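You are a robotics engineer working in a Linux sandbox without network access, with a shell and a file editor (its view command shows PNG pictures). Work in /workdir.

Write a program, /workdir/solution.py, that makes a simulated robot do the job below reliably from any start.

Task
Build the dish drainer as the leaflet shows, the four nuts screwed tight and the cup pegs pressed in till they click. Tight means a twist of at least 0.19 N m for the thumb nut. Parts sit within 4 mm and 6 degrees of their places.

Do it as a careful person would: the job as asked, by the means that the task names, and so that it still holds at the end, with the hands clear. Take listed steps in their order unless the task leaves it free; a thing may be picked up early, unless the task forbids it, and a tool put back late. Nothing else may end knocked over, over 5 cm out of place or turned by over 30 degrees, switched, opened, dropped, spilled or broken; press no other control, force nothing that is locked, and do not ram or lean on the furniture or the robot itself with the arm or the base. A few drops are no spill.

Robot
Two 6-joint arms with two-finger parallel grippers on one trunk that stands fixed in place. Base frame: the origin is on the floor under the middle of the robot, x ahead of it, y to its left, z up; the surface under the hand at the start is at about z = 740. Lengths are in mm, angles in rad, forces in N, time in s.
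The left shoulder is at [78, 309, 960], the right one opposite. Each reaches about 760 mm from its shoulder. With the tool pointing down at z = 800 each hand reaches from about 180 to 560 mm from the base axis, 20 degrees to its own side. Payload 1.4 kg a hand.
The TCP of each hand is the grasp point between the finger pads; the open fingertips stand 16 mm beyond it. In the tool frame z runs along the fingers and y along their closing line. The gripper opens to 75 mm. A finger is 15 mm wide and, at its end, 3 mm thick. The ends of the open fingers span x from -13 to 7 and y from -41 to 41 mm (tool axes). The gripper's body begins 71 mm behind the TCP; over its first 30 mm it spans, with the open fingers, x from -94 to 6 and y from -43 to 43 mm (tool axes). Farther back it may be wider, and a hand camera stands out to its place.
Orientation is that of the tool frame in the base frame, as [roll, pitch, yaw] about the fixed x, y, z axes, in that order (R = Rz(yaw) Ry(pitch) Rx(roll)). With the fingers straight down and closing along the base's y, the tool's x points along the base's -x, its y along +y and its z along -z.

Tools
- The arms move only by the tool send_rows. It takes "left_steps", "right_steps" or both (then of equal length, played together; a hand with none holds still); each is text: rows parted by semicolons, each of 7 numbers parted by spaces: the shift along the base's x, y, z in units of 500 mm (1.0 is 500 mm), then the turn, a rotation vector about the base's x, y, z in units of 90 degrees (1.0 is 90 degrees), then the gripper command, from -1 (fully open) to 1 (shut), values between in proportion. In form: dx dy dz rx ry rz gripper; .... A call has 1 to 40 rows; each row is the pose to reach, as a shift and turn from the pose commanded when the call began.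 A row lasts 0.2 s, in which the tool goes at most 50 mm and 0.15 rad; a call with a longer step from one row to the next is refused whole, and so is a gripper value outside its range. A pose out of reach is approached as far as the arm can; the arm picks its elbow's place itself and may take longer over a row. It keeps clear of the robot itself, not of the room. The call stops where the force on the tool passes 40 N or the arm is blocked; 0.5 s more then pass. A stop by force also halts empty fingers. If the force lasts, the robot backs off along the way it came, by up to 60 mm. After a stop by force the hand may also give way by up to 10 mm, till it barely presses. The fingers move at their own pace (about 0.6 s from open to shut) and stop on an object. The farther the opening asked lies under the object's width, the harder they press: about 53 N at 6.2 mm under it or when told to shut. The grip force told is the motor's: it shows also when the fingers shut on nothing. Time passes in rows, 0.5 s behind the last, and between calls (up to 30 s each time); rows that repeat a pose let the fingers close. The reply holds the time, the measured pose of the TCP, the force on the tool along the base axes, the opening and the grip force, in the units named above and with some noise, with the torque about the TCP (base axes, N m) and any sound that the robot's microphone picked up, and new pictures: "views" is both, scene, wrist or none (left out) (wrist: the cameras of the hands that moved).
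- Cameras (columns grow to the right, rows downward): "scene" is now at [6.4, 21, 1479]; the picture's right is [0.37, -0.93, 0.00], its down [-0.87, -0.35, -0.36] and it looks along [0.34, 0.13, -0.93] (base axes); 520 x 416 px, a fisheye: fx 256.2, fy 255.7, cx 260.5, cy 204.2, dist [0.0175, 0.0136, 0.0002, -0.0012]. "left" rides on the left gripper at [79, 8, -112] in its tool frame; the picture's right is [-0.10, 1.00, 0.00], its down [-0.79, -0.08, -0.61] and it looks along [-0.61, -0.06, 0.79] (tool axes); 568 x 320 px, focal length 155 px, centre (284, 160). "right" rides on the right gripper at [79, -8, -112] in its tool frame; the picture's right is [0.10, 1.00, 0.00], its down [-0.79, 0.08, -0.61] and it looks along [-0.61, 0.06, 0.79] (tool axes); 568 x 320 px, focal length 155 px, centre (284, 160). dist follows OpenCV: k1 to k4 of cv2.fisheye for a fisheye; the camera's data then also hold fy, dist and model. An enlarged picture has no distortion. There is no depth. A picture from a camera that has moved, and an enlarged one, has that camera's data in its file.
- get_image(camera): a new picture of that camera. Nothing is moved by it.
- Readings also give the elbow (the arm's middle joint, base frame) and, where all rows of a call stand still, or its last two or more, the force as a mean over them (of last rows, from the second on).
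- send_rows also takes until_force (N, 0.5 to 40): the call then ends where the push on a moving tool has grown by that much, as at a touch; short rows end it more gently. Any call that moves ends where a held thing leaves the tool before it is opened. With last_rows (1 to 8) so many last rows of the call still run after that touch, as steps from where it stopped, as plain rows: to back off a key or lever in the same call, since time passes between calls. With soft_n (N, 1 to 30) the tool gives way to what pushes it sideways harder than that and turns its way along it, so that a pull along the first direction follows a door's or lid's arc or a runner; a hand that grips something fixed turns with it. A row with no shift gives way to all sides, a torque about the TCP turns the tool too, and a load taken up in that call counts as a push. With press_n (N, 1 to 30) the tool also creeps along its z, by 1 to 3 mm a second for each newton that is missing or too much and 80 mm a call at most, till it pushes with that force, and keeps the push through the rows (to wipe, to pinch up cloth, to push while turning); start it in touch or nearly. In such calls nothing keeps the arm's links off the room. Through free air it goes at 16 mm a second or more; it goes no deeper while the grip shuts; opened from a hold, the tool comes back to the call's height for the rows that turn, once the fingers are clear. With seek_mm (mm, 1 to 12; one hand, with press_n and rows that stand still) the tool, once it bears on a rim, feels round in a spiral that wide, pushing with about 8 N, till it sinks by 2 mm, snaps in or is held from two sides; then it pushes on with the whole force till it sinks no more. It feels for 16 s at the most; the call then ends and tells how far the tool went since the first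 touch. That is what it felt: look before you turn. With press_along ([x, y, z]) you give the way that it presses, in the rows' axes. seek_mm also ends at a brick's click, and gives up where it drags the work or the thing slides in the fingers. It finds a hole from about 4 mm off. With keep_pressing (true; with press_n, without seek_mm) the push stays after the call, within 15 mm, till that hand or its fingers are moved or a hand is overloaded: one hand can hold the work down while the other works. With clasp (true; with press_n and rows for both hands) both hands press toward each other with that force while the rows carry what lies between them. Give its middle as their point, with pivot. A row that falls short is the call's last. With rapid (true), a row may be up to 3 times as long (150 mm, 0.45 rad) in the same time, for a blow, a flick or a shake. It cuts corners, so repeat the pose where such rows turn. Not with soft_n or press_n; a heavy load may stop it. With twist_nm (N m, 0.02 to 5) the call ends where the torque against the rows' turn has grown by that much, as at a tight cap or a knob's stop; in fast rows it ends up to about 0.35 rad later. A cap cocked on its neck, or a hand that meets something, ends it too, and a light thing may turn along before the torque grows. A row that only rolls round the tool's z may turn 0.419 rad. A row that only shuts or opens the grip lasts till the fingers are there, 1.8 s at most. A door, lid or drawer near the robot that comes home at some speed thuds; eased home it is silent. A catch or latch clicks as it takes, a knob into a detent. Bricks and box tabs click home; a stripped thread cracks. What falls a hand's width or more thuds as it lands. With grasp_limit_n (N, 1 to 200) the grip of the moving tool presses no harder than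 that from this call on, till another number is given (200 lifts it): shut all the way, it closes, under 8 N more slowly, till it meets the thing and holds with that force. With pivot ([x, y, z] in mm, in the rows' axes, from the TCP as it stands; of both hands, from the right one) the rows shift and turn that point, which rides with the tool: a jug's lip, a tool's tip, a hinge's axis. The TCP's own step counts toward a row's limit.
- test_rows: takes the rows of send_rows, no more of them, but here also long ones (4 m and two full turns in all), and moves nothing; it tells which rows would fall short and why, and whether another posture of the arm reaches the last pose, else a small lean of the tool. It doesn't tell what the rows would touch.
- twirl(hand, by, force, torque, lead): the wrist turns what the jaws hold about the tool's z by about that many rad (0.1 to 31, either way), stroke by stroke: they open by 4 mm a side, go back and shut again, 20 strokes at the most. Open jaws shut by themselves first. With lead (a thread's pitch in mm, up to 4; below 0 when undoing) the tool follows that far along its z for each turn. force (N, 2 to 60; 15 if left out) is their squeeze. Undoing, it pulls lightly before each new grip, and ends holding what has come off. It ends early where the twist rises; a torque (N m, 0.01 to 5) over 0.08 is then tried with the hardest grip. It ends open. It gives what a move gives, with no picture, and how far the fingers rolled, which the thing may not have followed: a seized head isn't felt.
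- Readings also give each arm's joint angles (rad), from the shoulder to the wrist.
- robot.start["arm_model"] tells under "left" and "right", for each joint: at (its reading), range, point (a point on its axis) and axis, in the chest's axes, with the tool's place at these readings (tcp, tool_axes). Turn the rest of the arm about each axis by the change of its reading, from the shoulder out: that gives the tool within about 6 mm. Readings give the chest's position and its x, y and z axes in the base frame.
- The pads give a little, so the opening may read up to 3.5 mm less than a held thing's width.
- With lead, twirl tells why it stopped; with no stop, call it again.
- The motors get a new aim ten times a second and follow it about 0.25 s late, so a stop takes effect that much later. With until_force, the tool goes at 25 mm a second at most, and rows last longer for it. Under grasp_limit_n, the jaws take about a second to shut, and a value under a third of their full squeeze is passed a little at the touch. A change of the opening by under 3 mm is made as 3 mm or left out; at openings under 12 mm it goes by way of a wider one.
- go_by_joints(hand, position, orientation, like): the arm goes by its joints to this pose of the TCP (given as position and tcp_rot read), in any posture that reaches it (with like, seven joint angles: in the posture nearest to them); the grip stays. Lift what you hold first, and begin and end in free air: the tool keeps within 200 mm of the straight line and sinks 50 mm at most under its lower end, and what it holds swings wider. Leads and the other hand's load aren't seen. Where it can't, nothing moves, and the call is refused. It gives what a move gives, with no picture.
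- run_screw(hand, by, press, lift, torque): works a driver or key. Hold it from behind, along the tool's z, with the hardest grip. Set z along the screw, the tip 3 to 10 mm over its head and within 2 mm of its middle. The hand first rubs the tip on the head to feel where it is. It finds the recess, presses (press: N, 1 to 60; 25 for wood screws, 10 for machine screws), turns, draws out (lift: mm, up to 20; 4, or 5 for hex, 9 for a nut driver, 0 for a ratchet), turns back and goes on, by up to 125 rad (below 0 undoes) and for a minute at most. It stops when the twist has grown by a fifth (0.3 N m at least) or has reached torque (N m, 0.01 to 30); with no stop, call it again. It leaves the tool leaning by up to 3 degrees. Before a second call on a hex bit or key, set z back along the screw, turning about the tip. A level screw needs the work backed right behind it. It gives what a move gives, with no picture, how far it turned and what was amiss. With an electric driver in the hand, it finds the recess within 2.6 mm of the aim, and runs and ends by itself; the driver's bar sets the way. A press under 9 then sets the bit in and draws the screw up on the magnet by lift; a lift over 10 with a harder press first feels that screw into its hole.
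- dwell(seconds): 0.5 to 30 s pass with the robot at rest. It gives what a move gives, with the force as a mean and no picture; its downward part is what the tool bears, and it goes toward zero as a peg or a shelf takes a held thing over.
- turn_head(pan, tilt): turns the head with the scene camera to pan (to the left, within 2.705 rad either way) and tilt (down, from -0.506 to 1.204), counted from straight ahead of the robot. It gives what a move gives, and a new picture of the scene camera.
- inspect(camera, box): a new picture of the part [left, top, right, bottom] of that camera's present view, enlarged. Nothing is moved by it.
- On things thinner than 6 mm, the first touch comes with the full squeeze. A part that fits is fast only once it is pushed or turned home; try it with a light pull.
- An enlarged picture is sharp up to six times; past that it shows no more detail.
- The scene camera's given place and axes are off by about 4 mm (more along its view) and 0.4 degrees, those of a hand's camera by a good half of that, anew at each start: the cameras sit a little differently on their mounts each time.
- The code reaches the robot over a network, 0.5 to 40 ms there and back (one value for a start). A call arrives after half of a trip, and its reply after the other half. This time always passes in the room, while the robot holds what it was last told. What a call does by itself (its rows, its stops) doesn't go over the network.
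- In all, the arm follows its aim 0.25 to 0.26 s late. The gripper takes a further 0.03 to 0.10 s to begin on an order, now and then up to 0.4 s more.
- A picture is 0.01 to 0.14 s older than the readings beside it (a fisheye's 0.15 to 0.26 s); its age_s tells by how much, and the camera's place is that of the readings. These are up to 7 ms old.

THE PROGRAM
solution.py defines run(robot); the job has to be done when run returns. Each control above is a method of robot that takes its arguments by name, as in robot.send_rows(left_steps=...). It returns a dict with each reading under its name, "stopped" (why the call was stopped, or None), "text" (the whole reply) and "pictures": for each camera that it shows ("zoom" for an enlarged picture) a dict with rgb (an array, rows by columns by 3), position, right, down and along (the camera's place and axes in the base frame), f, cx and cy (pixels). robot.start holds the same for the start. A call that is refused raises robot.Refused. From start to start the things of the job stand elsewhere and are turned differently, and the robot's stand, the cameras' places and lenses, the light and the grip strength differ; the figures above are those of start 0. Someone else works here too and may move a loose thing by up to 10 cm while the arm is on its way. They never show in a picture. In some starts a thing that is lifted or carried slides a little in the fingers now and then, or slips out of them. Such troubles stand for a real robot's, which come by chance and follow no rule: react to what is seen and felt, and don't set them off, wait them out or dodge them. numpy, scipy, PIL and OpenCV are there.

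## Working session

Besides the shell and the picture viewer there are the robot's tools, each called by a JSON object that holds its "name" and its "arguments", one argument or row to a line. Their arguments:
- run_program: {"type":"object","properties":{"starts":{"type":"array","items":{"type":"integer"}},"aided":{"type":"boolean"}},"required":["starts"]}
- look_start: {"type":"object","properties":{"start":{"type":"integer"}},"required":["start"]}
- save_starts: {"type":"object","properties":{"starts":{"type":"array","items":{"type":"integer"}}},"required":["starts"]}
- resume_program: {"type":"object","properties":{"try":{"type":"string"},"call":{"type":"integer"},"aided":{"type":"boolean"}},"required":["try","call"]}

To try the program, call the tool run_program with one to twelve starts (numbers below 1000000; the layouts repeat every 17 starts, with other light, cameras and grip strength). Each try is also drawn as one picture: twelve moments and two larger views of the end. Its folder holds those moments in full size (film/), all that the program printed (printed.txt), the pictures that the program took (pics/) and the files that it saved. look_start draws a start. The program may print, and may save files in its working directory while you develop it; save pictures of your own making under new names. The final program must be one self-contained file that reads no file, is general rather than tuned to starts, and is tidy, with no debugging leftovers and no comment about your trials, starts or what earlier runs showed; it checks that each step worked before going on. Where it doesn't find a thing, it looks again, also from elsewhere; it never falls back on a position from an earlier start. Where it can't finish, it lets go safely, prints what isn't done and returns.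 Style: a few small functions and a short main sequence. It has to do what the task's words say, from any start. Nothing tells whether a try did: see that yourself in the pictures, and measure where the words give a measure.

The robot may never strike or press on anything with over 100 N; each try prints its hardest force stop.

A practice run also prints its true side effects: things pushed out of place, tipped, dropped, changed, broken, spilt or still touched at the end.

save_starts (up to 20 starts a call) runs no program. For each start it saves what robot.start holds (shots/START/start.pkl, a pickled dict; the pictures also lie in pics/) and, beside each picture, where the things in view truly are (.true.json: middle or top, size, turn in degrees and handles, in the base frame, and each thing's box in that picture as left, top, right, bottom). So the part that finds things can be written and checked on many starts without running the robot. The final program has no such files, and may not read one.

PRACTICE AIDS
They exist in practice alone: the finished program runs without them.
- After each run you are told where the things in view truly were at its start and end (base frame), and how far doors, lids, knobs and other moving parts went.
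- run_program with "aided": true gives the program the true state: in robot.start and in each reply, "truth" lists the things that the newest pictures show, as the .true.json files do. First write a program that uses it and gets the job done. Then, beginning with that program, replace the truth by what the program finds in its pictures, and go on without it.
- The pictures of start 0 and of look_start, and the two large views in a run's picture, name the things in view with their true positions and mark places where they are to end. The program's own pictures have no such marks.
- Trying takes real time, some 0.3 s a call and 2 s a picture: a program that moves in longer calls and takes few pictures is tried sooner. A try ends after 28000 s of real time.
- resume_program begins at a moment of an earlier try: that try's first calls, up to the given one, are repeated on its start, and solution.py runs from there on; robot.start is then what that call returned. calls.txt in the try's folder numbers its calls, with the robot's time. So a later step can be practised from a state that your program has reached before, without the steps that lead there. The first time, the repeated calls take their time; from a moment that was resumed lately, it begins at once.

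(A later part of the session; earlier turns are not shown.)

```bash
cd /workdir && wc -l src/*.py && cat mk.sh && cat dryall.sh && time bash dryall.sh
```

```text
  159 src/a_geom.py
  152 src/b_shapes.py
  238 src/c_vision.py
  178 src/d_hand.py
  157 src/e_survey.py
  278 src/f_plan.py
  155 src/g_world.py
  392 src/h_skills.py
  148 src/i_main.py
 1857 total
#!/bin/bash
# mk.sh [RUN CHECKPOINT] : dev build (src/*.py + dev3.py), optionally resuming from a pickled world
( cat src/[a-z]_*.py; cat dev3.py; if [ -n "$1" ]; then echo "def resumed(robot):
    world=restore(robot,'$1','$2'); ${3:-_run(robot,world)}"; fi ) > solution.py
export OMP_NUM_THREADS=1; (python dry.py 0 1 2 3 4 5 6 7 8 > /tmp/o1 & python dry.py 9 10 11 12 13 14 15 16 >/tmp/o2; wait; cat /tmp/o1 /tmp/o2)
0 17s 1048s ~nut0.4 ~nut0.8 |S(-140,-20)1.6 l0.3 l0.1 | l0.0 (0,156) r0.0 (0,156) r0.5 (0,120) r1.5 (10,156) | r0.1 r0.1 r0.0 | r1.5 r0.0 r0.0 | l0.0 l0.0 l0.0 | r0.0 | r0.9
1 17s 1021s ~nut0.6 ~nut0.5 |S(-160,0)0.9 l0.4 l0.1 | l0.0 (0,156) r0.0 (0,156) r0.0 (0,132) r1.5 (10,156) | r0.1 r0.0 r0.5 | r1.5 r0.0 r0.0 | l0.0 l0.0 l0.0 | r0.7 | r0.0
2 20s 998s ~nut0.3 ~nut0.5 |S(-160,-50)0.1 l0.4 l0.0 | r0.0 (0,96) l0.0 (10,156) l0.0 (0,156) r0.2 (0,120) | r1.2 r2.1 Xinf R1.6 hoopS(-94,3)0.0 r0.4 hoopS(69,-3)0.0 | r1.6 r0.1 r0.0 | l0.0 l0.2 l0.7 | r0.0 | r0.0
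3 20s 956s ~nut0.6 |S(-110,20)0.2 l0.6 l1.6 | r0.0 (0,156) r0.0 (0,156) r0.4 (20,96) r0.8 (35,96) | Xinf R2.0 hoopS(-33,3)0.0 r1.7 Xinf R3.1 ~div0.3 hoopS(-62,6)0.0 r0.6 Xinf R1.3 hoopS(-62,6)0.0 r0.2 hoopS(133,-15)0.0 | r1.5 r0.0 r0.0 | l0.7 l0.3 l0.0 | r0.0 | r0.3
4 20s 993s ~nut0.4 ~nut0.7 ~nut0.8 |S(-190,-10)0.0 l0.0 l0.0 | r0.0 (0,144) l0.0 (0,156) l0.0 (0,156) l0.0 (0,144) | r1.1 r0.7 r1.0 | r1.6 r0.1 r0.0 | l0.0 l0.0 l0.0 | r0.0 | r0.0
5 18s 967s ~nut1.0 |S(-150,-40)0.0 l0.1 l1.0 | l0.0 (0,156) l0.0 (0,156) l0.3 (0,120) l0.7 (0,108) | r1.1 r1.1 Xinf R1.4 hoopS(-62,-0)0.0 r0.4 hoopS(38,0)0.0 | r1.6 r0.1 r0.0 | l0.0 l0.0 l0.1 | r0.0 | r0.0
6 19s 1017s ~nut0.5 ~nut0.9 ~nut0.9 |S(-150,-10)0.0 l0.0 l0.0 | l0.0 (0,156) l0.0 (0,156) l0.0 (0,156) l0.2 (0,156) | r0.0 r0.0 r0.0 | r0.1 r0.0 r1.5 | l0.7 l0.3 l0.0 | r1.1 | r1.1
7 17s 989s ~nut0.6 ~nut0.5 |S(-80,-10)0.0 l0.5 l0.1 | l0.0 (10,156) l0.0 (0,156) r0.0 (0,96) l1.1 (0,120) | r0.3 r0.2 r0.1 | r1.5 r0.0 r0.0 | l0.0 l0.0 l0.0 | r0.0 | r0.0
8 20s 1033s ~pot0.6 ~nut0.9 |S(-140,-20)0.7 l0.0 l0.0 | r0.0 (0,120) r0.0 (0,144) l0.0 (0,156) l0.0 (0,156) | r2.6 r1.4 r3.5 R1.4 hoopS(-33,1)0.0 r1.2 | r1.7 r0.1 r0.0 | l0.0 l0.2 l0.7 | l0.0 | r0.0
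9 16s 975s |S(-30,-20)inf l0.0 l0.0 |S(-30,-20)inf r0.0 (0,156) l0.0 (0,156) r0.2 (0,156) l1.1 (0,156) |S(-30,-20)inf l1.5 r1.1 r0.6 | r1.7 r0.1 r0.0 | l0.0 l0.0 l0.0 | r0.0 | r0.0
10 17s 981s ~nut0.6 ~nut0.8 |S(-140,-10)0.0 l0.4 l0.1 | l0.0 (10,156) r0.0 (0,144) l0.0 (0,156) r1.1 (0,132) | r0.7 r0.4 r1.0 | r1.6 r0.1 r0.0 | l0.0 l0.0 l0.0 | r3.1 | r0.0
11 22s 1070s ~nut0.3 ~nut0.3 |S(-130,10)0.0 l0.1 l0.0 | r0.0 (0,156) r0.0 (0,156) r0.0 (0,156) l0.0 (0,156) | Xinf R0.8 hoopS(-24,-23)0.0 r0.6 Xinf R2.6 ~div0.3 hoopS(-62,0)0.0 r0.1 Xinf R1.0 hoopS(-33,0)0.0 r0.2 hoopS(95,23)0.0 | r1.5 r0.0 r0.0 | l0.0 l0.0 l0.0 | r1.1 | r0.0
12 20s 1022s ~nut0.3 ~nut1.0 ~nut0.7 |S(-140,10)0.4 l0.2 l0.0 | r0.0 (0,156) l0.0 (0,156) r0.2 (0,132) l0.6 (0,144) | r0.3 r0.1 r0.2 | r1.5 r0.0 r0.0 | l0.0 l0.0 l0.3 | r0.0 | r0.0
13 18s 944s |S(-110,10)1.0 l0.0 l0.0 | l0.0 (0,156) r0.0 (0,156) r0.2 (0,156) r1.2 (0,156) |S(0,-30)inf r1.3 r0.7 r1.0 | r1.6 r0.0 r0.0 | l0.0 l0.0 l0.0 | r0.4 | r0.0
14 21s 1005s ~nut2.0 ~nut2.6 ~nut3.5 |S(-140,20)0.1 l1.2 l0.3 | l0.0 (0,156) l0.2 (10,156) l1.0 (0,156) l5.1 (10,144) |S(0,-50)inf r1.1 r2.4 Xinf R2.1 hoopS(-42,46)0.0 r1.1 hoopS(30,-25)0.0 | r1.8 r0.1 r0.1 | l0.0 l0.0 l0.0 | r1.5 | r6.9
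15 18s 977s ~nut0.5 ~nut0.5 |S(-110,30)0.1 l0.3 l0.0 | r0.0 (0,156) r0.0 (0,156) l0.7 (35,108) l1.1 (28,72) | r1.5 r1.3 Xinf R1.5 hoopS(-62,0)0.0 r0.4 hoopS(38,-0)0.0 | r1.6 r0.0 r0.0 | l0.4 l0.0 l0.5 | r1.2 | r0.8
16 19s 1076s ~div0.5 ~nut0.4 |S(-110,20)0.7 l0.1 l0.1 | r0.0 (0,156) l0.0 (0,156) r0.9 (0,156) Xinf R2.7 hoopS(62,-2)0.0 r1.7 (0,156) hoopS(-38,2)0.0 | r0.3 r0.1 r0.1 | r1.5 r0.0 r0.0 | l0.0 l0.0 l0.0 | r0.0 | l0.3
real	2m48.054s
user	5m6.969s
sys	0m2.029s
```

```bash
cd /workdir && cat src/i_main.py src/h_skills.py
```

```text
# ---------------------------------------------------------------- the leaflet's steps

STEPS = {"rail": [(0, y, FLOOR) for y in RAIL_Y],
         "nut": [(x, y, FLOOR + RAIL_HEIGHT + THREAD) for x in (-STUD_X, STUD_X) for y in RAIL_Y],
         "tall hoop": [(x, np.mean(RAIL_Y), FLOOR) for x in HOOP_X[:3]],
         "low hoop": [(x, np.mean(RAIL_Y), FLOOR) for x in HOOP_X[3:]],
         "peg": [(x, y, FLOOR) for x, y in SOCKETS],
         "pot": [(*RING, FLOOR)],
         "divider": [(*RING, FLOOR + 4)]}


def spare(world, kind):
    return [b for b in world.standing() if b.kind == kind and b.parent is not world.base]


def open_places(world, kind):
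    built = [b.local[:3, 3] for b in world.kit if b.kind == kind and b.parent is world.base]
    return [place for place in STEPS[kind] if all(norm(place - other) > 12 for other in built)]


def jobs_left(world, now):
    jobs = []
    for kind in STEPS:
        sides = {"left" if b.place[1] > 0 else "right" for b in spare(world, kind)}
        hands = list(SIDE) if kind == "nut" or not sides else sides
        jobs += [(hands, place, 1 if kind == now else 0.5) for place in open_places(world, kind)]
    return jobs


def choose_places(world, kind, parts):
    """The places to fill next: the farthest from the parts first, so that nothing is in the way later."""
    places, side = open_places(world, kind), shoulder("left" if parts[0].place[1] > 0 else "right")
    return places if kind == "nut" else [max(places, key=lambda place: norm(apply(world.base.pose, place) - side))]


def easiest(world, parts):
    """The easiest transfer of one of some like parts into the drainer, and its place there."""
    places = [frame(place) for place in choose_places(world, parts[0].kind, parts)]
    options = [(plan_transfer(room, world.hands, part, world.base.pose @ goal), goal)
               for part in parts for room in [Room(world, [part])] for goal in places]
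    return min(options, key=lambda option: option[0].cost)


def add_part(world, kind):
    """Builds in the easiest part of a kind. If even that is awkward, hands it on by way of the table or makes room for it."""
    base, parts = world.base, spare(world, kind)
    if not parts:
        raise Trouble(f"no {kind} is to be found")
    plan, goal = easiest(world, parts)
    debug("plan", kind, plan.cost, plan.hand and plan.hand.name, plan.part.place, goal[:3, 3])  # DEV
    if plan.cost > 3 and not plan.part.parent:
        cost, first, spot = plan_rest(world, plan.part, base.pose @ goal)
        if cost < plan.cost:
            debug("relay", cost, spot[:3, 3])  # DEV
            return carry(world, first, spot, None)
    if plan.cost > 3:
        cost, thing, shift = plan_room(world, plan.part, lambda: easiest(world, [plan.part])[0].cost)
        if cost + 1.2 < plan.cost:
            debug("relay", cost)  # DEV
            return slide_aside(world, thing, shift)
    if not plan.hand:
        raise Trouble(f"no hand can bring a {kind} to its place")
    carry(world, plan, goal, base)


def do_step(world, kind):
    """Builds in all parts of one kind; each nut is tightened as soon as it is on."""
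    if world.step != kind:
        return_holders(world)
        world.step = kind
    world.stuck.clear()
    while not slide_aside(world, world.base, plan_shift(world, jobs_left(world, kind))):
        continue
    for _ in range(20):
        checkpoint(world, f"{kind}{len(open_places(world, kind))}{'s' * len(world.untight)}")  # DEV
        if world.untight:
            screw(world, world.untight[0])
            world.untight.pop(0)
        elif open_places(world, kind):
            add_part(world, kind)
        else:
            return
        world.whim = 0
    raise Trouble(f"the {kind}s get no nearer to their places")


def build(world):
    """Goes through the leaflet's steps from wherever the work stands."""
    for hand in world.hands:
        if hand.held:
            give(world, hand, *hand.errand)
    for kind in STEPS:
        if open_places(world, kind) or (kind == "nut" and world.untight):
            checkpoint(world, kind)  # DEV
            do_step(world, kind)
    checkpoint(world, "end")  # DEV
    hoops = [b for b in world.standing() if b.kind in STEPS and "hoop" in b.kind]
    for _ in range(3):
        if not [hoop for hoop in sorted(hoops, key=lambda b: -b.local[0, 3]) if straighten(world, hoop)]:
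            break


def get_ready(world):
    """Frees the hands from where they are, takes stock of the table and makes sure of the arms."""
    for hand in world.hands:
        back_off(world, hand)
    survey(world)
    for hand in world.hands:
        if len(hand.sightings) < 4:
            calibrate_camera(world, hand)
            calibrate_arm(world, hand)
    search_by_hand(world)


def attempt(*steps):
    """Runs some steps till one fails. Tells whether all worked."""
    try:
        for step in steps:
            step()
        return True
    except Trouble as trouble:
        print("Setback:", trouble)
        debug("SETBACK", trouble, [f.name for f in traceback.extract_tb(trouble.__traceback__)][1:], CALLS[0])  # DEV
        return False


def leave_off(world, hand):
    """Sets down what a hand still holds, where it came from or else on the table, and takes the hand away."""
    attempt(lambda: back_off(world, hand))
    if hand.held:
        attempt(lambda: give(world, hand, *hand.origin))
    if hand.held:
        attempt(lambda: back_off(world, hand), lambda: give(world, hand, free_spot(world, hand), None))
    attempt(lambda: back_off(world, hand), lambda: park(world, hand))


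def left_to_do(world):
    return [f"{kind} not built in" for kind in STEPS for _ in open_places(world, kind)] + ["nut not tight"] * len(world.untight)


def run(robot, world=None):
    world, setbacks = world or World(robot), collections.Counter()
    while max(setbacks.values(), default=0) < 5 and not attempt(lambda: get_ready(world), lambda: build(world)):
        setbacks[len(left_to_do(world))] += 1
        world.whim = setbacks[len(left_to_do(world))] - 1
    for hand in world.hands:
        leave_off(world, hand)
    print("Not done: " + ", ".join(left_to_do(world)) if left_to_do(world) else "The drainer is built.")
# ---------------------------------------------------------------- handling the parts

SNUG = (0.3, 0.3, 0.3, 1e-3, 1e-3, 1e-3)


def look(world, hand, view, traced, slack, spots):
    """Fits some bodies to a view of the hand's camera and to enlargements of some spots (body, points)."""
    scene, slack = world.scene(), [loose(hand.wrist, 1.5 * PLAY)] + slack
    fit([view], traced, slack, scene, (4, 3, 2), 3)
    views = [view] + [v for v in (enlarge(world.robot, hand.name, view, apply(b.pose, p)) for b, p in spots) if v]
    share, _ = fit(views, traced, slack, scene, (5, 3, 2))
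    hand.keep_play()
    debug("  look", {b.kind: round(float(s), 2) for b, s in share.items()}, *[f"{b.kind}:{gap(T, b.local) * K}" for b, T, _ in slack])  # DEV
    snap(views, traced, world, traced[0].kind)  # DEV
    return share


def around(body):
    return body, skin(body.kind)


def root_of(body):
    return body if body.parent is None else root_of(body.parent)


def landmarks(world, body):
    """The thing on the table that a body rides on, and the large parts built onto that."""
    root = root_of(body)
    return [b for b in world.family(root) if b is root or b.kind in ("rail", "pot")]


def lose(world, part):
    part.put(part.pose)
    world.lost.add(part)
    world.untight = [nut for nut in world.untight if nut is not part]


def look_at(world, hand, part, search_mm, search_rad=0.06):
    """Finds exactly where a standing part is."""
    root, *others = landmarks(world, part)
    own = [part] if part.solids and part is not root else []
    others = [b for b in others if b is not part]
    slack = [sliding(root, 4, 0.05)] + [loose(b, 0.7, 0.7, 0.5, 0.01, 0.04, 0.01) for b in own] + [loose(b, SNUG) for b in others]
    before, view, shift = part.local, hand.view(), (search_mm, search_mm // 2 * 2 + 1)
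    turn = 0 if root.kind in ROUND else (search_rad, int(search_rad * 40) * 2 + 1)
    best_nudge(view, own + [root] + others, root, lattice(shift, shift, 0, 0, 0, turn), world.scene(), spacing=3)
    if "hoop" in part.kind and own:
        best_nudge(view, own, part, lattice(0, 0, 0, 0, (0.08, 17), 0), world.scene(), spacing=3)
    share = look(world, hand, view, own + [root] + others, slack, [around((own + [root])[0])])
    if max(share[b] for b in [root] + others) < 0.4:
        world.lost |= {root} - {world.base}
        raise Trouble(f"the {root.kind} is not where it was")
    world.unseen[part] = world.unseen[part] + 1 if own and share[part] < 0.4 else 0
    if world.unseen[part] > 2:
        lose(world, part)
    if world.unseen[part]:
        part.local = before
        raise Trouble(f"the {part.kind} is not seen where it was")


def come_down(hand, pose):
    """Brings the open fingers down to a pose, or as near as they get without bearing on anything."""
    idle = hand.force[2]
    hand.settle(pose)
    if hand.force[2] - idle > 5:
        debug("  touch", hand.force, hand.pose[2, 3] - pose[2, 3])  # DEV
        hand.relax(1)
    if norm((hand.pose - pose)[:3, 3]) > 6:
        raise Trouble(f"something is in the way of the {hand.name} hand")


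def approach(world, hand, part, pose):
    """Finds a part, and brings the open fingers round it: to a pose that moves with it."""
    grip, on_part = GRIPS[part.kind], inv(part.pose) @ pose
    travel(world, hand, raised(pose, grip.lift + 10), grip.opening)
    for height, search_mm in ((18, 16), (0, 4)):
        look_at(world, hand, part, search_mm)
        come_down(hand, raised(part.pose @ on_part, height))
    debug("  there", part.kind, hand.force, gap(part.pose @ on_part, hand.pose) * K)  # DEV


def close(hand, newtons):
    hand.set_opening(0, grasp_limit_n=newtons)
    hand.send([hand.aim] * (4 if newtons < 10 else 2))


def take(world, plan):
    """Grips a part and lifts it clear of its seat. One that sticks or sits askew is set down again."""
    hand, part, grip = plan.hand, plan.part, GRIPS[plan.part.kind]
    approach(world, hand, part, plan.take)
    close(hand, 8)
    hand.pinch.local, hand.snapped, hand.origin = frame(PAD), False, (part.local, part.parent)
    hand.held, part.parent, part.local = part, hand.pinch, inv(plan.hold @ frame(PAD))
    hand.set_opening(0, grasp_limit_n=200)
    start = hand.pose
    hand.go(raised(start, grip.lift), 10, hold=3)
    debug("  lifted", part.kind, hand.opening, hand.force, "%.1f" % (hand.aim - hand.read)[2, 3])  # DEV
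    if hand.opening > grip.width + 3 or (hand.aim - hand.read)[2, 3] > 14:
        hand.go(start, 6)
        release(world, hand, *hand.origin)
        raise Trouble(f"the {part.kind} does not come away cleanly")


def foot_of(part):
    return skin(part.kind)[skin(part.kind)[:, 2] < 25]


def note_slide(world, hand, view):
    """Finds whether the held part has slid down in the fingers. If so, that is its seat from now on."""
    part, before = hand.held, hand.pinch.local
    points = apply(part.pose, skin(part.kind))
    points = points[norm(points - hand.pinch.place) < 45]
    close_up = enlarge(world.robot, hand.name, view, [points + 8 * UP, points - SLIDE * UP])
    steps = np.outer(np.arange(-SLIDE, 9), np.r_[hand.pinch.pose[2, :3], 0, 0, 0])
    best_nudge(close_up or view, [part], hand.pinch, steps, world.scene(), blur=2.5, spacing=2)
    debug("  slide", gap(before, hand.pinch.local)[:3])  # DEV
    if norm(gap(before, hand.pinch.local)) > 3.5:
        correct_depth(hand, 0)
    else:
        hand.pinch.local = before


def sight(world, hand, parent, wide):
    """Finds how the held part sits in the fingers, and where the thing is that it goes into."""
    part, view, neighbours = hand.held, hand.view(), landmarks(world, parent) if parent else []
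    edge_on = "hoop" in part.kind
    slack = [(hand.pinch, frame(PAD), [1.5, 0.3, 1.5, 0.008, 0.001 if edge_on else 0.04, 0.008])]
    slack += [sliding(parent, 1.5, 0.01)] + [loose(b, SNUG) for b in neighbours[1:]] if parent else []
    if wide:
        note_slide(world, hand, view)
    if wide and not edge_on:
        best_nudge(view, [part], hand.pinch, lattice((6, 9), 0, (3, 5), 0, (0.12, 9), 0), world.scene(), spacing=3)
    if wide and parent:
        best_nudge(view, neighbours, parent, lattice((14, 15), (14, 15), 0, 0, 0, (0.03, 5)), world.scene(), spacing=3)
    spots = [around(part)] if part.kind in ("rail", "nut") else [(part, np.vstack([foot_of(part), foot_of(part) - 20 * UP]))]
    share = look(world, hand, view, [part] + neighbours, slack, spots)
    if share[part] < 0.3 or (parent and share[parent] < 0.25):
        raise Trouble(f"the {part.kind} or its place is not to be seen")


def shaken(T, about, row, size):
    """A pose on a rosette round T, of that size in mm."""
    way = size * np.sin(1.257 * row) * np.array([np.cos(0.27 * row), np.sin(0.27 * row), 0])
    return shifted(turned(T, UP * 0.005 * size * np.sin(1.7 * row), about), way)


def line_up(world, hand, goal, parent):
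    """Aims the held part at a pose on a parent, going by what the camera sees of both.
    A fading shake frees the joints each time, so that the mean of what they leave can be taken out."""
    part, left = hand.held, []
    for i in range(6):
        sight(world, hand, parent, i == 0)
        target = parent.pose @ goal if parent else goal
        miss = norm(apply(target, foot_of(part)) - apply(part.pose, foot_of(part))).max()
        debug("  miss", gap(target, part.pose) * K)  # DEV
        left += [gap(hand.aim, hand.read)] * (i > 0)
        aim = hand.reading_at(target @ inv(part.pose) @ hand.pose)
        hand.slide(nudged(aim, -np.mean(left, 0)) if left else aim, 8, hold=0)
        if not parent or (i > 1 and miss < 3):
            return
        hand.send([shaken(hand.aim, part.place, row + 6 * i, 3 - 0.3 * row) for row in range(11)])


def lower(hand, floor, shake):
    """Lowers the part till it rests, shaking it where it enters or sticks."""
    part, level, rows = hand.held, hand.aim, itertools.count()
    top, idle, depth, stuck = part.place[2], hand.force[2], 0, 0
    while stuck < (6 if shake else 2):
        before = part.place[2]
        entering = shake and depth < 9
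        end = top - before + (4 if entering or stuck else np.clip(before - floor, 4, 6))
        path = np.linspace(end - 4.5 if stuck else depth, end, 13 if entering or (shake and stuck) else 3)[1:]
        sizes = shake * (len(path) > 2) * np.minimum(np.arange(len(path))[::-1] / 2, 1)
        hand.send([shaken(raised(level, -z), part.place, next(rows), size) for z, size in zip(path, sizes)])
        depth, stuck = end, stuck + 1 if before - part.place[2] < 1.2 or hand.force[2] - idle > 6 else 0
        debug("  lower %.1f" % (part.place[2] - floor), stuck, "%.1f" % hand.force[2], end=";")  # DEV
        if stuck and part.place[2] - floor < (7 if part.kind == "peg" else 3.5):
            break
    debug()  # DEV


def correct_depth(hand, error):
    """A picture tells the way to the held part better than its distance. A touch has shown its height to be out by so much."""
    part = hand.held
    ray = part.place - hand.camera.place
    pose = shifted(part.pose, -error * ray / ray[2])
    hand.pinch.local = frame(PAD)
    part.put(pose, hand.pinch)


def let_go(hand):
    """Opens the fingers by stages, so that a part has come to rest before it is free to tip, and lifts them."""
    hand.relax(-1)
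    close(hand, 2)
    for _ in range(2):
        hand.set_opening(hand.opening + 3.4)
    hand.go(raised(hand.pose, 22), 8)


def release(world, hand, pose, parent):
    part = hand.held
    world.untight += [part] * (part.kind == "nut" and parent is not None)
    part.parent, part.local, hand.held = parent, pose, None
    let_go(hand)


def insert(world, hand, goal, parent):
    """Lowers the held part into its place. Where it comes to rest on the rim instead, that tells how to aim better.
    A nut is first set on the tip of its stud on purpose, since seat and tip lie too close together to tell apart."""
    part, grip = hand.held, GRIPS[hand.held.kind]
    floor = (parent.pose @ goal)[2, 3]
    for aside, farther in [(6, 0)] * (part.kind == "nut") + [(0, mm) for mm in (0, 0, 0, 2.5, -2.5, 5, -5)]:
        ahead = unit((part.place - hand.camera.place) * (1, 1, 0)) @ parent.pose[:3, :3]
        line_up(world, hand, shifted(goal, grip.entry * UP + farther * ahead + aside * np.cross(UP, ahead)), parent)
        correct_depth(hand, 0)
        lower(hand, *((floor + grip.rim, 0) if aside else (floor, 3)))
        sight(world, hand, parent, True)
        debug("  seated", aside, farther, gap(parent.pose @ goal, part.pose) * K)  # DEV
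        *across, height = part.place - (parent.pose @ goal)[:3, 3]
        if not aside and height < grip.seated and norm(across) < 6 and np.ptp(apply(part.pose, foot_of(part) * (1, 1, 0))[:, 2]) < 7.5:
            return
        if grip.rim and abs(height - grip.rim) < 8:
            correct_depth(hand, height - grip.rim)
        hand.go(raised(hand.pose, floor + grip.entry + 4 - part.place[2]), 6)
    if hand.origin[1] is None:
        hand.errand = hand.origin
        give(world, hand, *hand.errand)
        lose(world, part)
    raise Trouble(f"the {part.kind} does not go into its place")


def give(world, hand, goal, parent):
    """Sets the held part into its place on a parent, or onto the table."""
    part, grip = hand.held, GRIPS[hand.held.kind]
    entry = grip.entry if parent else 12
    variants = goal @ turns_of(part.kind)
    poses = (parent.pose if parent else np.eye(4)) @ variants @ inv(part.pose) @ hand.pose
    cost = Room(world).cost(hand, poses, grip.width + 6, entry + 8)
    goal = variants[cost.argmin()]
    travel(world, hand, raised(poses[cost.argmin()], entry + 11))
    if parent:
        insert(world, hand, goal, parent)
    else:
        line_up(world, hand, raised(goal, entry), None)
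        lower(hand, goal[2, 3], 0)
    if part.kind == "peg" and parent:
        press(hand)
    release(world, hand, goal, parent)
    look_at(world, hand, part, 4)
    if parent:
        part.local = goal


def carry(world, plan, goal, parent):
    plan.hand.errand = goal, parent
    take(world, plan)
    give(world, plan.hand, goal, parent)


def back_off(world, hand):
    """After a setback: notes what has slipped, lets go of what is not being carried, and lifts the hand."""
    part = hand.held
    if part and hand.opening < THINNEST:
        hand.held, place = None, part.place
        part.local, part.parent = hand.origin
        if norm((part.place - place)[:2]) > 15:
            lose(world, part)
    hand.relax()
    if not hand.held and hand.grip > 0.9:
        hand.set_opening(hand.opening + 8)
    for height in (40, 25, 10):
        if hand.pose[2, 3] < TABLE_Z + 150 and np.isfinite(strain(hand.joints_to(raised(hand.pose, height)), 0.02)):
            return hand.go(raised(hand.pose, height), 8)


def press(hand):
    """Pushes the held peg down, harder and harder, till it clicks."""
    for newtons in range(8, 33, 3):
        if not hand.snapped:
            hand.push(-newtons * UP)
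            debug("  press", newtons, "%.1f" % (hand.held.place[2] - TABLE_Z - FLOOR), hand.force, hand.snapped)  # DEV
    hand.push(-2 * UP)
    if not hand.snapped:
        raise Trouble("a peg does not click")


def screw(world, nut):
    """Turns a nut down its stud, stroke by stroke. Once it is snug, a slow stroke has to meet the full twist."""
    base, seat = world.base, frame((*nut.local[:2, 3], FLOOR + RAIL_HEIGHT))
    turn, snug, stops = 0.0, False, 0
    cost, hand, tilt, first, last = plan_strokes(Room(world, [nut]), world.hands, (base.pose @ seat)[:3, 3])
    debug("strokes", cost, np.degrees([tilt, first, last]))  # DEV
    if np.isinf(cost):
        raise Trouble("there is no room to turn a nut")

    def at(heading):
        return grasp(nut.place + GRIPS["nut"].height * UP, heading, tilt)

    def sweep(a, b, pace, **options):
        return hand.glide(lambda u: hand.reading_at(at(a + (b - a) * u)), pace, **options)["stopped"]

    approach(world, hand, nut, at(first))
    while turn < 60:
        close(hand, 200 if snug else 25)
        if abs(hand.opening - GRIPS["nut"].width) > 2.5:
            raise Trouble("the fingers have missed a nut")
        stopped = sweep(first, first - 0.35, 6, twist_nm=0.27) if snug else sweep(first, last, 24, twist_nm=0.2)
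        now = first - wrap(first - yaw_of(hand.pose @ frame(rotation=DOWN)) - 1) - 1
        debug("  stroke", np.degrees(first - now).round(), (hand.reply[hand.name + "_torque"][2] * 100).__round__(), "!" * bool(stopped), end=";")  # DEV
        hand.set_opening(35)
        turn += first - now
        left = max(nut.local[2, 3] - seat[2, 3] - (first - now) / (2 * np.pi), 0)
        nut.local = raised(seat, left)
        if snug:
            before = base.pose
            look_at(world, hand, nut, 8, 0.3)
            debug("  turns %.2f" % (turn / 6.283), "base", gap(before, base.pose) * K)  # DEV
            stops = stops + 1 if stopped or gap(before, base.pose)[5] < -0.06 else 0
            if stops >= (1 if left < 0.7 else 3):
                return hand.go(raised(hand.pose, 22), 10)
        snug = bool(stopped) or (not snug and left == 0)
        sweep(now, first, 24)
    raise Trouble("a nut does not get tight")


def straighten(world, hoop):
    """Looks whether a hoop leans in its holes, and if so stands it upright. Tells whether it leaned."""
    seat, plan = hoop.local, plan_transfer(Room(world, [hoop]), world.hands, hoop, hoop.pose)
    if not plan.hand:
        return False
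    hand, on_hoop = plan.hand, inv(hoop.pose) @ plan.take
    travel(world, hand, raised(plan.take, 36), GRIPS[hoop.kind].opening)
    look_at(world, hand, hoop, 8)
    leaning = abs(gap(seat, hoop.local)[4]) > 0.035
    debug("lean", hoop.kind, gap(seat, hoop.local) * K, leaning)  # DEV
    if leaning:
        come_down(hand, raised(hoop.pose @ on_hoop, 18))
        come_down(hand, hoop.pose @ on_hoop)
        close(hand, 8)
        hand.settle(world.base.pose @ seat @ on_hoop)
        let_go(hand)
    hoop.local = seat
    return leaning


def drag(world, plan, thing, shift):
    """Slides a thing over the table."""
    hand = plan.hand
    approach(world, hand, plan.part, plan.take)
    close(hand, 8)
    close(hand, 200)
    start = hand.pose
    hand.go(shifted(start, shift), 8)
    hand.settle(shifted(start, shift), within=3)
    debug("  pulled", thing.kind, hand.force, hand.opening, hand.pose[:3, 3] - start[:3, 3])  # DEV
    moved = (hand.pose - start)[:3, 3] * (1, 1, 0)
    thing.local = shifted(thing.local, moved)
    if thing in world.slid:
        world.slid[thing] += moved
    hand.relax()
    hand.set_opening(hand.opening + 14)
    hand.go(raised(hand.pose, 25), 10)
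    look_at(world, hand, thing, 16)


def slide_aside(world, thing, shift):
    """Clears a thing's way of small things and slides it. Tells whether the way could be cleared."""
    path = distance_to(hull_mask(np.vstack([extent([thing]), extent([thing]) + shift]))) < 10
    for other in small_things(world, thing):
        if in_way(thing, shift[None], other)[0]:
            cost, plan, spot = plan_rest(world, other, avoid=path)
            if cost > 7:
                world.stuck.add(other)
                return False
            debug("rest", other.kind, other.place, spot[:3, 3], cost, plan.hand.name)  # DEV
            carry(world, plan, spot, None)
    plan = plan_drag(world, thing, shift) if shift.any() else NO_WAY
    debug("shift", shift, thing.kind, plan.cost)  # DEV
    if plan.hand:
        drag(world, plan, thing, shift)
    return True


def return_holders(world):
    """Slides the holders that were pulled aside back to near where they stood."""
    for holder, way in world.slid.items():
        shifts = np.vstack([lathe(0, 0, [(24, 0)], 12), np.zeros(3)]) - way
        cost = slide_costs(world, holder, shifts) + norm(shifts) / 100
        if norm(way) > ASTRAY and np.isfinite(cost.min()):
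            slide_aside(world, holder, shifts[cost.argmin()])
```

```bash
cd /workdir && ./mk.sh && python -c "import solution" && wc solution.py && cat dev3.py | head -120
```

```text
 1964 11898 94971 solution.py
import pickle, sys, glob, traceback, time
np.set_printoptions(precision=1,suppress=True,linewidth=220)
K=np.array([1,1,1,1e3,1e3,1e3]); SHOTS=[]; LINES=[]; CALLS=[0]
TRUTH={}; SEEN=[]
def heard_text(r):
    return [l for l in r['text'].split('\n') if any(w in l.lower() for w in ('sound','click','thud','crack','heard'))]
class Count:
    def __init__(s,robot): s.r=robot; s.start=robot.start; s.Refused=robot.Refused
    def __getattr__(s,n):
        f=getattr(s.r,n)
        def g(**k):
            CALLS[0]+=1; r=f(**k); TAPE.append(r); del TAPE[:-4]
            for l in r['text'].split('\n'):
                if 'out of reach' in l: debug('SHORT',l[l.index(':'):],CALLS[0])
            for t in r.get('truth') or []: TRUTH[t['name'],tuple(np.round(np.array(t['centre'][:2])/25))]=(CALLS[0],t)
            SEEN.extend(r.get("truth") or [] if r.get("pictures") else [])
            if r.get('stopped') and 'twist_nm' not in k: debug('STOPPED',r['stopped'])
            if n=='send_rows' and heard_text(r): debug('HEARD',heard_text(r))
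            return r
        return g
_dbg=open('debug.txt','w')
def debug(*a,**k): print(*a,**k,file=_dbg,flush=True)
def snap(views,bodies,world,tag=''):
    sc=world.scene(); ims=[]
    for v in views:
        im=v.rgb.copy()
        for b in bodies:
            for p in Edges(b,v,sc,4).pixels().round().astype(int):
                if v.holds(p,0): im[p[1],p[0]]=(255,0,255)
        ims.append(im)
    im=np.hstack(ims); cv2.putText(im,f'{len(SHOTS)} {tag}',(4,14),0,.5,(255,255,0),1)
    cv2.imwrite(f's{len(SHOTS):03d}.jpg',im[...,::-1],[1,95]); debug(f'   [s{len(SHOTS)} c{CALLS[0]}]'); SHOTS.append(tag)
for _c in (Body,Solid,Hand,World): setattr(sys.modules['__main__'],_c.__name__,_c); _c.__module__='__main__'
def checkpoint(world,name):
    r=world.robot; name=name.replace(' ','_')
    for o in world.hands+[world]: o.robot=None
    pickle.dump((world,CALLS[0]),open(name+'.pkl','wb')); debug('CHECKPOINT',name,CALLS[0])
    for o in world.hands+[world]: o.robot=r
def restore(robot,run,name):
    world,CALLS[0]=pickle.load(open(glob.glob(f'/workdir/runs/{run}*/{name}.pkl')[0],'rb'))
    for o in world.hands+[world]: o.robot=robot
    for b in world.kit+[world.trunk]+[b for h in world.hands for b in h.bodies]: b.solids=SHAPES.get(b.kind,[])
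    return world
_run=run
def run(robot):
    t=time.time()
    try: (globals().get('resumed') or _run)(Count(robot))
    except Exception: debug(traceback.format_exc()); print(traceback.format_exc()[-400:])
    print('real time',round(time.time()-t))
JLOG=[]; _send=Hand.send
def _logged(self,aims,**o):
    try: return _send(self,aims,**o)
    finally: JLOG.append((CALLS[0],self.name,sys._getframe(1).f_code.co_name,[f.name for f in traceback.extract_stack()][-8:],joints_for(self.name,self.aim),self.joints,self.force,np.array(self.reply[self.name+'_torque']),self.opening,self.held and self.held.kind))
Hand.send=_logged
import atexit
_run2=run
def run(robot):
    _run2(robot); pickle.dump(JLOG,open('jlog.pkl','wb'))
def verdict(robot):
    T={}
    def add(r):
        for t in r.get('truth') or []:
            if not any(n==t['name'] and norm(np.array(c)-t['centre'])<4 for n,c in T): T[t['name'],tuple(t['centre'])]=t
    add(robot.turn_head(pan=0.0,tilt=1.0))
    B=[t for t in T.values() if t['name']=='drainer base']
    if not B: return
    B=on_table(*B[0]['centre'][:2],np.radians(B[0]['yaw']))
    for l in range(100,400,45):
        for t in (170,215,260): add(robot.inspect(camera='scene',box=[l,t,l+50,t+50]))
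    names={'drainer rail':('rail',10),'thumb nut':('nut',7-THREAD),'tall hoop':('tall hoop',61),'low hoop':('low hoop',43.5),'cup peg':('peg',50),'cutlery pot':('pot',40),'pot divider':('divider',50)}
    out=[]; ok=0
    for (n,c),t in T.items():
        if n in names:
            k,h=names[n]; p=apply(inv(B),c); d=min((p-g-h*UP for g in np.array(STEPS[k])),key=norm)
            yaw=0 if k in ROUND else np.degrees(wrap(np.radians(t['yaw'])-yaw_of(B),np.pi))
            good=norm(d)<4 and t['tilt']<6 and abs(yaw)<6; ok+=good
            out.append(f"{k[:4]} {norm(d):.1f}/{t['tilt']}"+(f"/y{yaw:.0f}" if abs(yaw)>2 else '')+('' if good else f' BAD{c}'))
    debug('VERDICT',ok,'of 17:',', '.join(o for o in out if 'BAD' not in o or ok>12))
_run3=run
def run(robot):
    _run3(robot)
    if 'truth' in robot.start: verdict(robot)
NAMES={'rail':('drainer rail',10),'nut':('thumb nut',7),'tall hoop':('tall hoop',61),'low hoop':('low hoop',43.5),'peg':('cup peg',50),'pot':('cutlery pot',40),'divider':('pot divider',50),'base':('drainer base',0),'hoop holder':('hoop holder',17),'peg holder':('peg holder',10)}
_look=look
def look(world,hand,view,traced,slack,spots):
    SEEN[:]=TAPE[-1].get('truth') or []; share=_look(world,hand,view,traced,slack,spots); part=traced[0]
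    n,h=NAMES[part.kind]; c=apply(part.pose,(0,0,h)); P=[t for t in SEEN if t['name']==n]; B=[t for t in SEEN if t['name']=='drainer base']
    if P:
        t=min(P,key=lambda t:norm(c-t['centre'])); rel=''
        if B and world.base in traced and part is not world.base:
            e=apply(inv(world.base.pose),c)-apply(inv(on_table(*B[0]['centre'][:2],np.radians(B[0]['yaw']))),t['centre']); rel=f' rel {e}'
        debug('  TRUE',part.kind,'held' if hand.held else 'stand',c-t['centre'],'tilt',t['tilt'],rel)
    return share
TAPE=[]; _rec=open('looks.pkl','wb')
Body.__getstate__=lambda s:{k:v for k,v in s.__dict__.items() if k!='solids'}
Body.__setstate__=lambda s,d:s.__dict__.update(d,solids=SHAPES.get(d['kind'],[]))
def recorded(fn):
    def g(world,*args):
        keep=world.robot,world.clutter,world.table; world.clutter=world.table=None
        for o in world.hands+[world]: o.robot=None
        blob=pickle.dumps((world,args)); _,world.clutter,world.table=keep
        for o in world.hands+[world]: o.robot=keep[0]
        TAPE.clear()
        try: return fn(world,*args)
        finally: pickle.dump((fn.__name__,CALLS[0],len(SHOTS)-1,blob,[{**r,'pictures':{n:{**p,'rgb':int(p['rgb'].sum(dtype=np.int64))} for n,p in r['pictures'].items()}} for r in TAPE]),_rec); _rec.flush()
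    return g
sight=recorded(sight); look_at=recorded(look_at)
```

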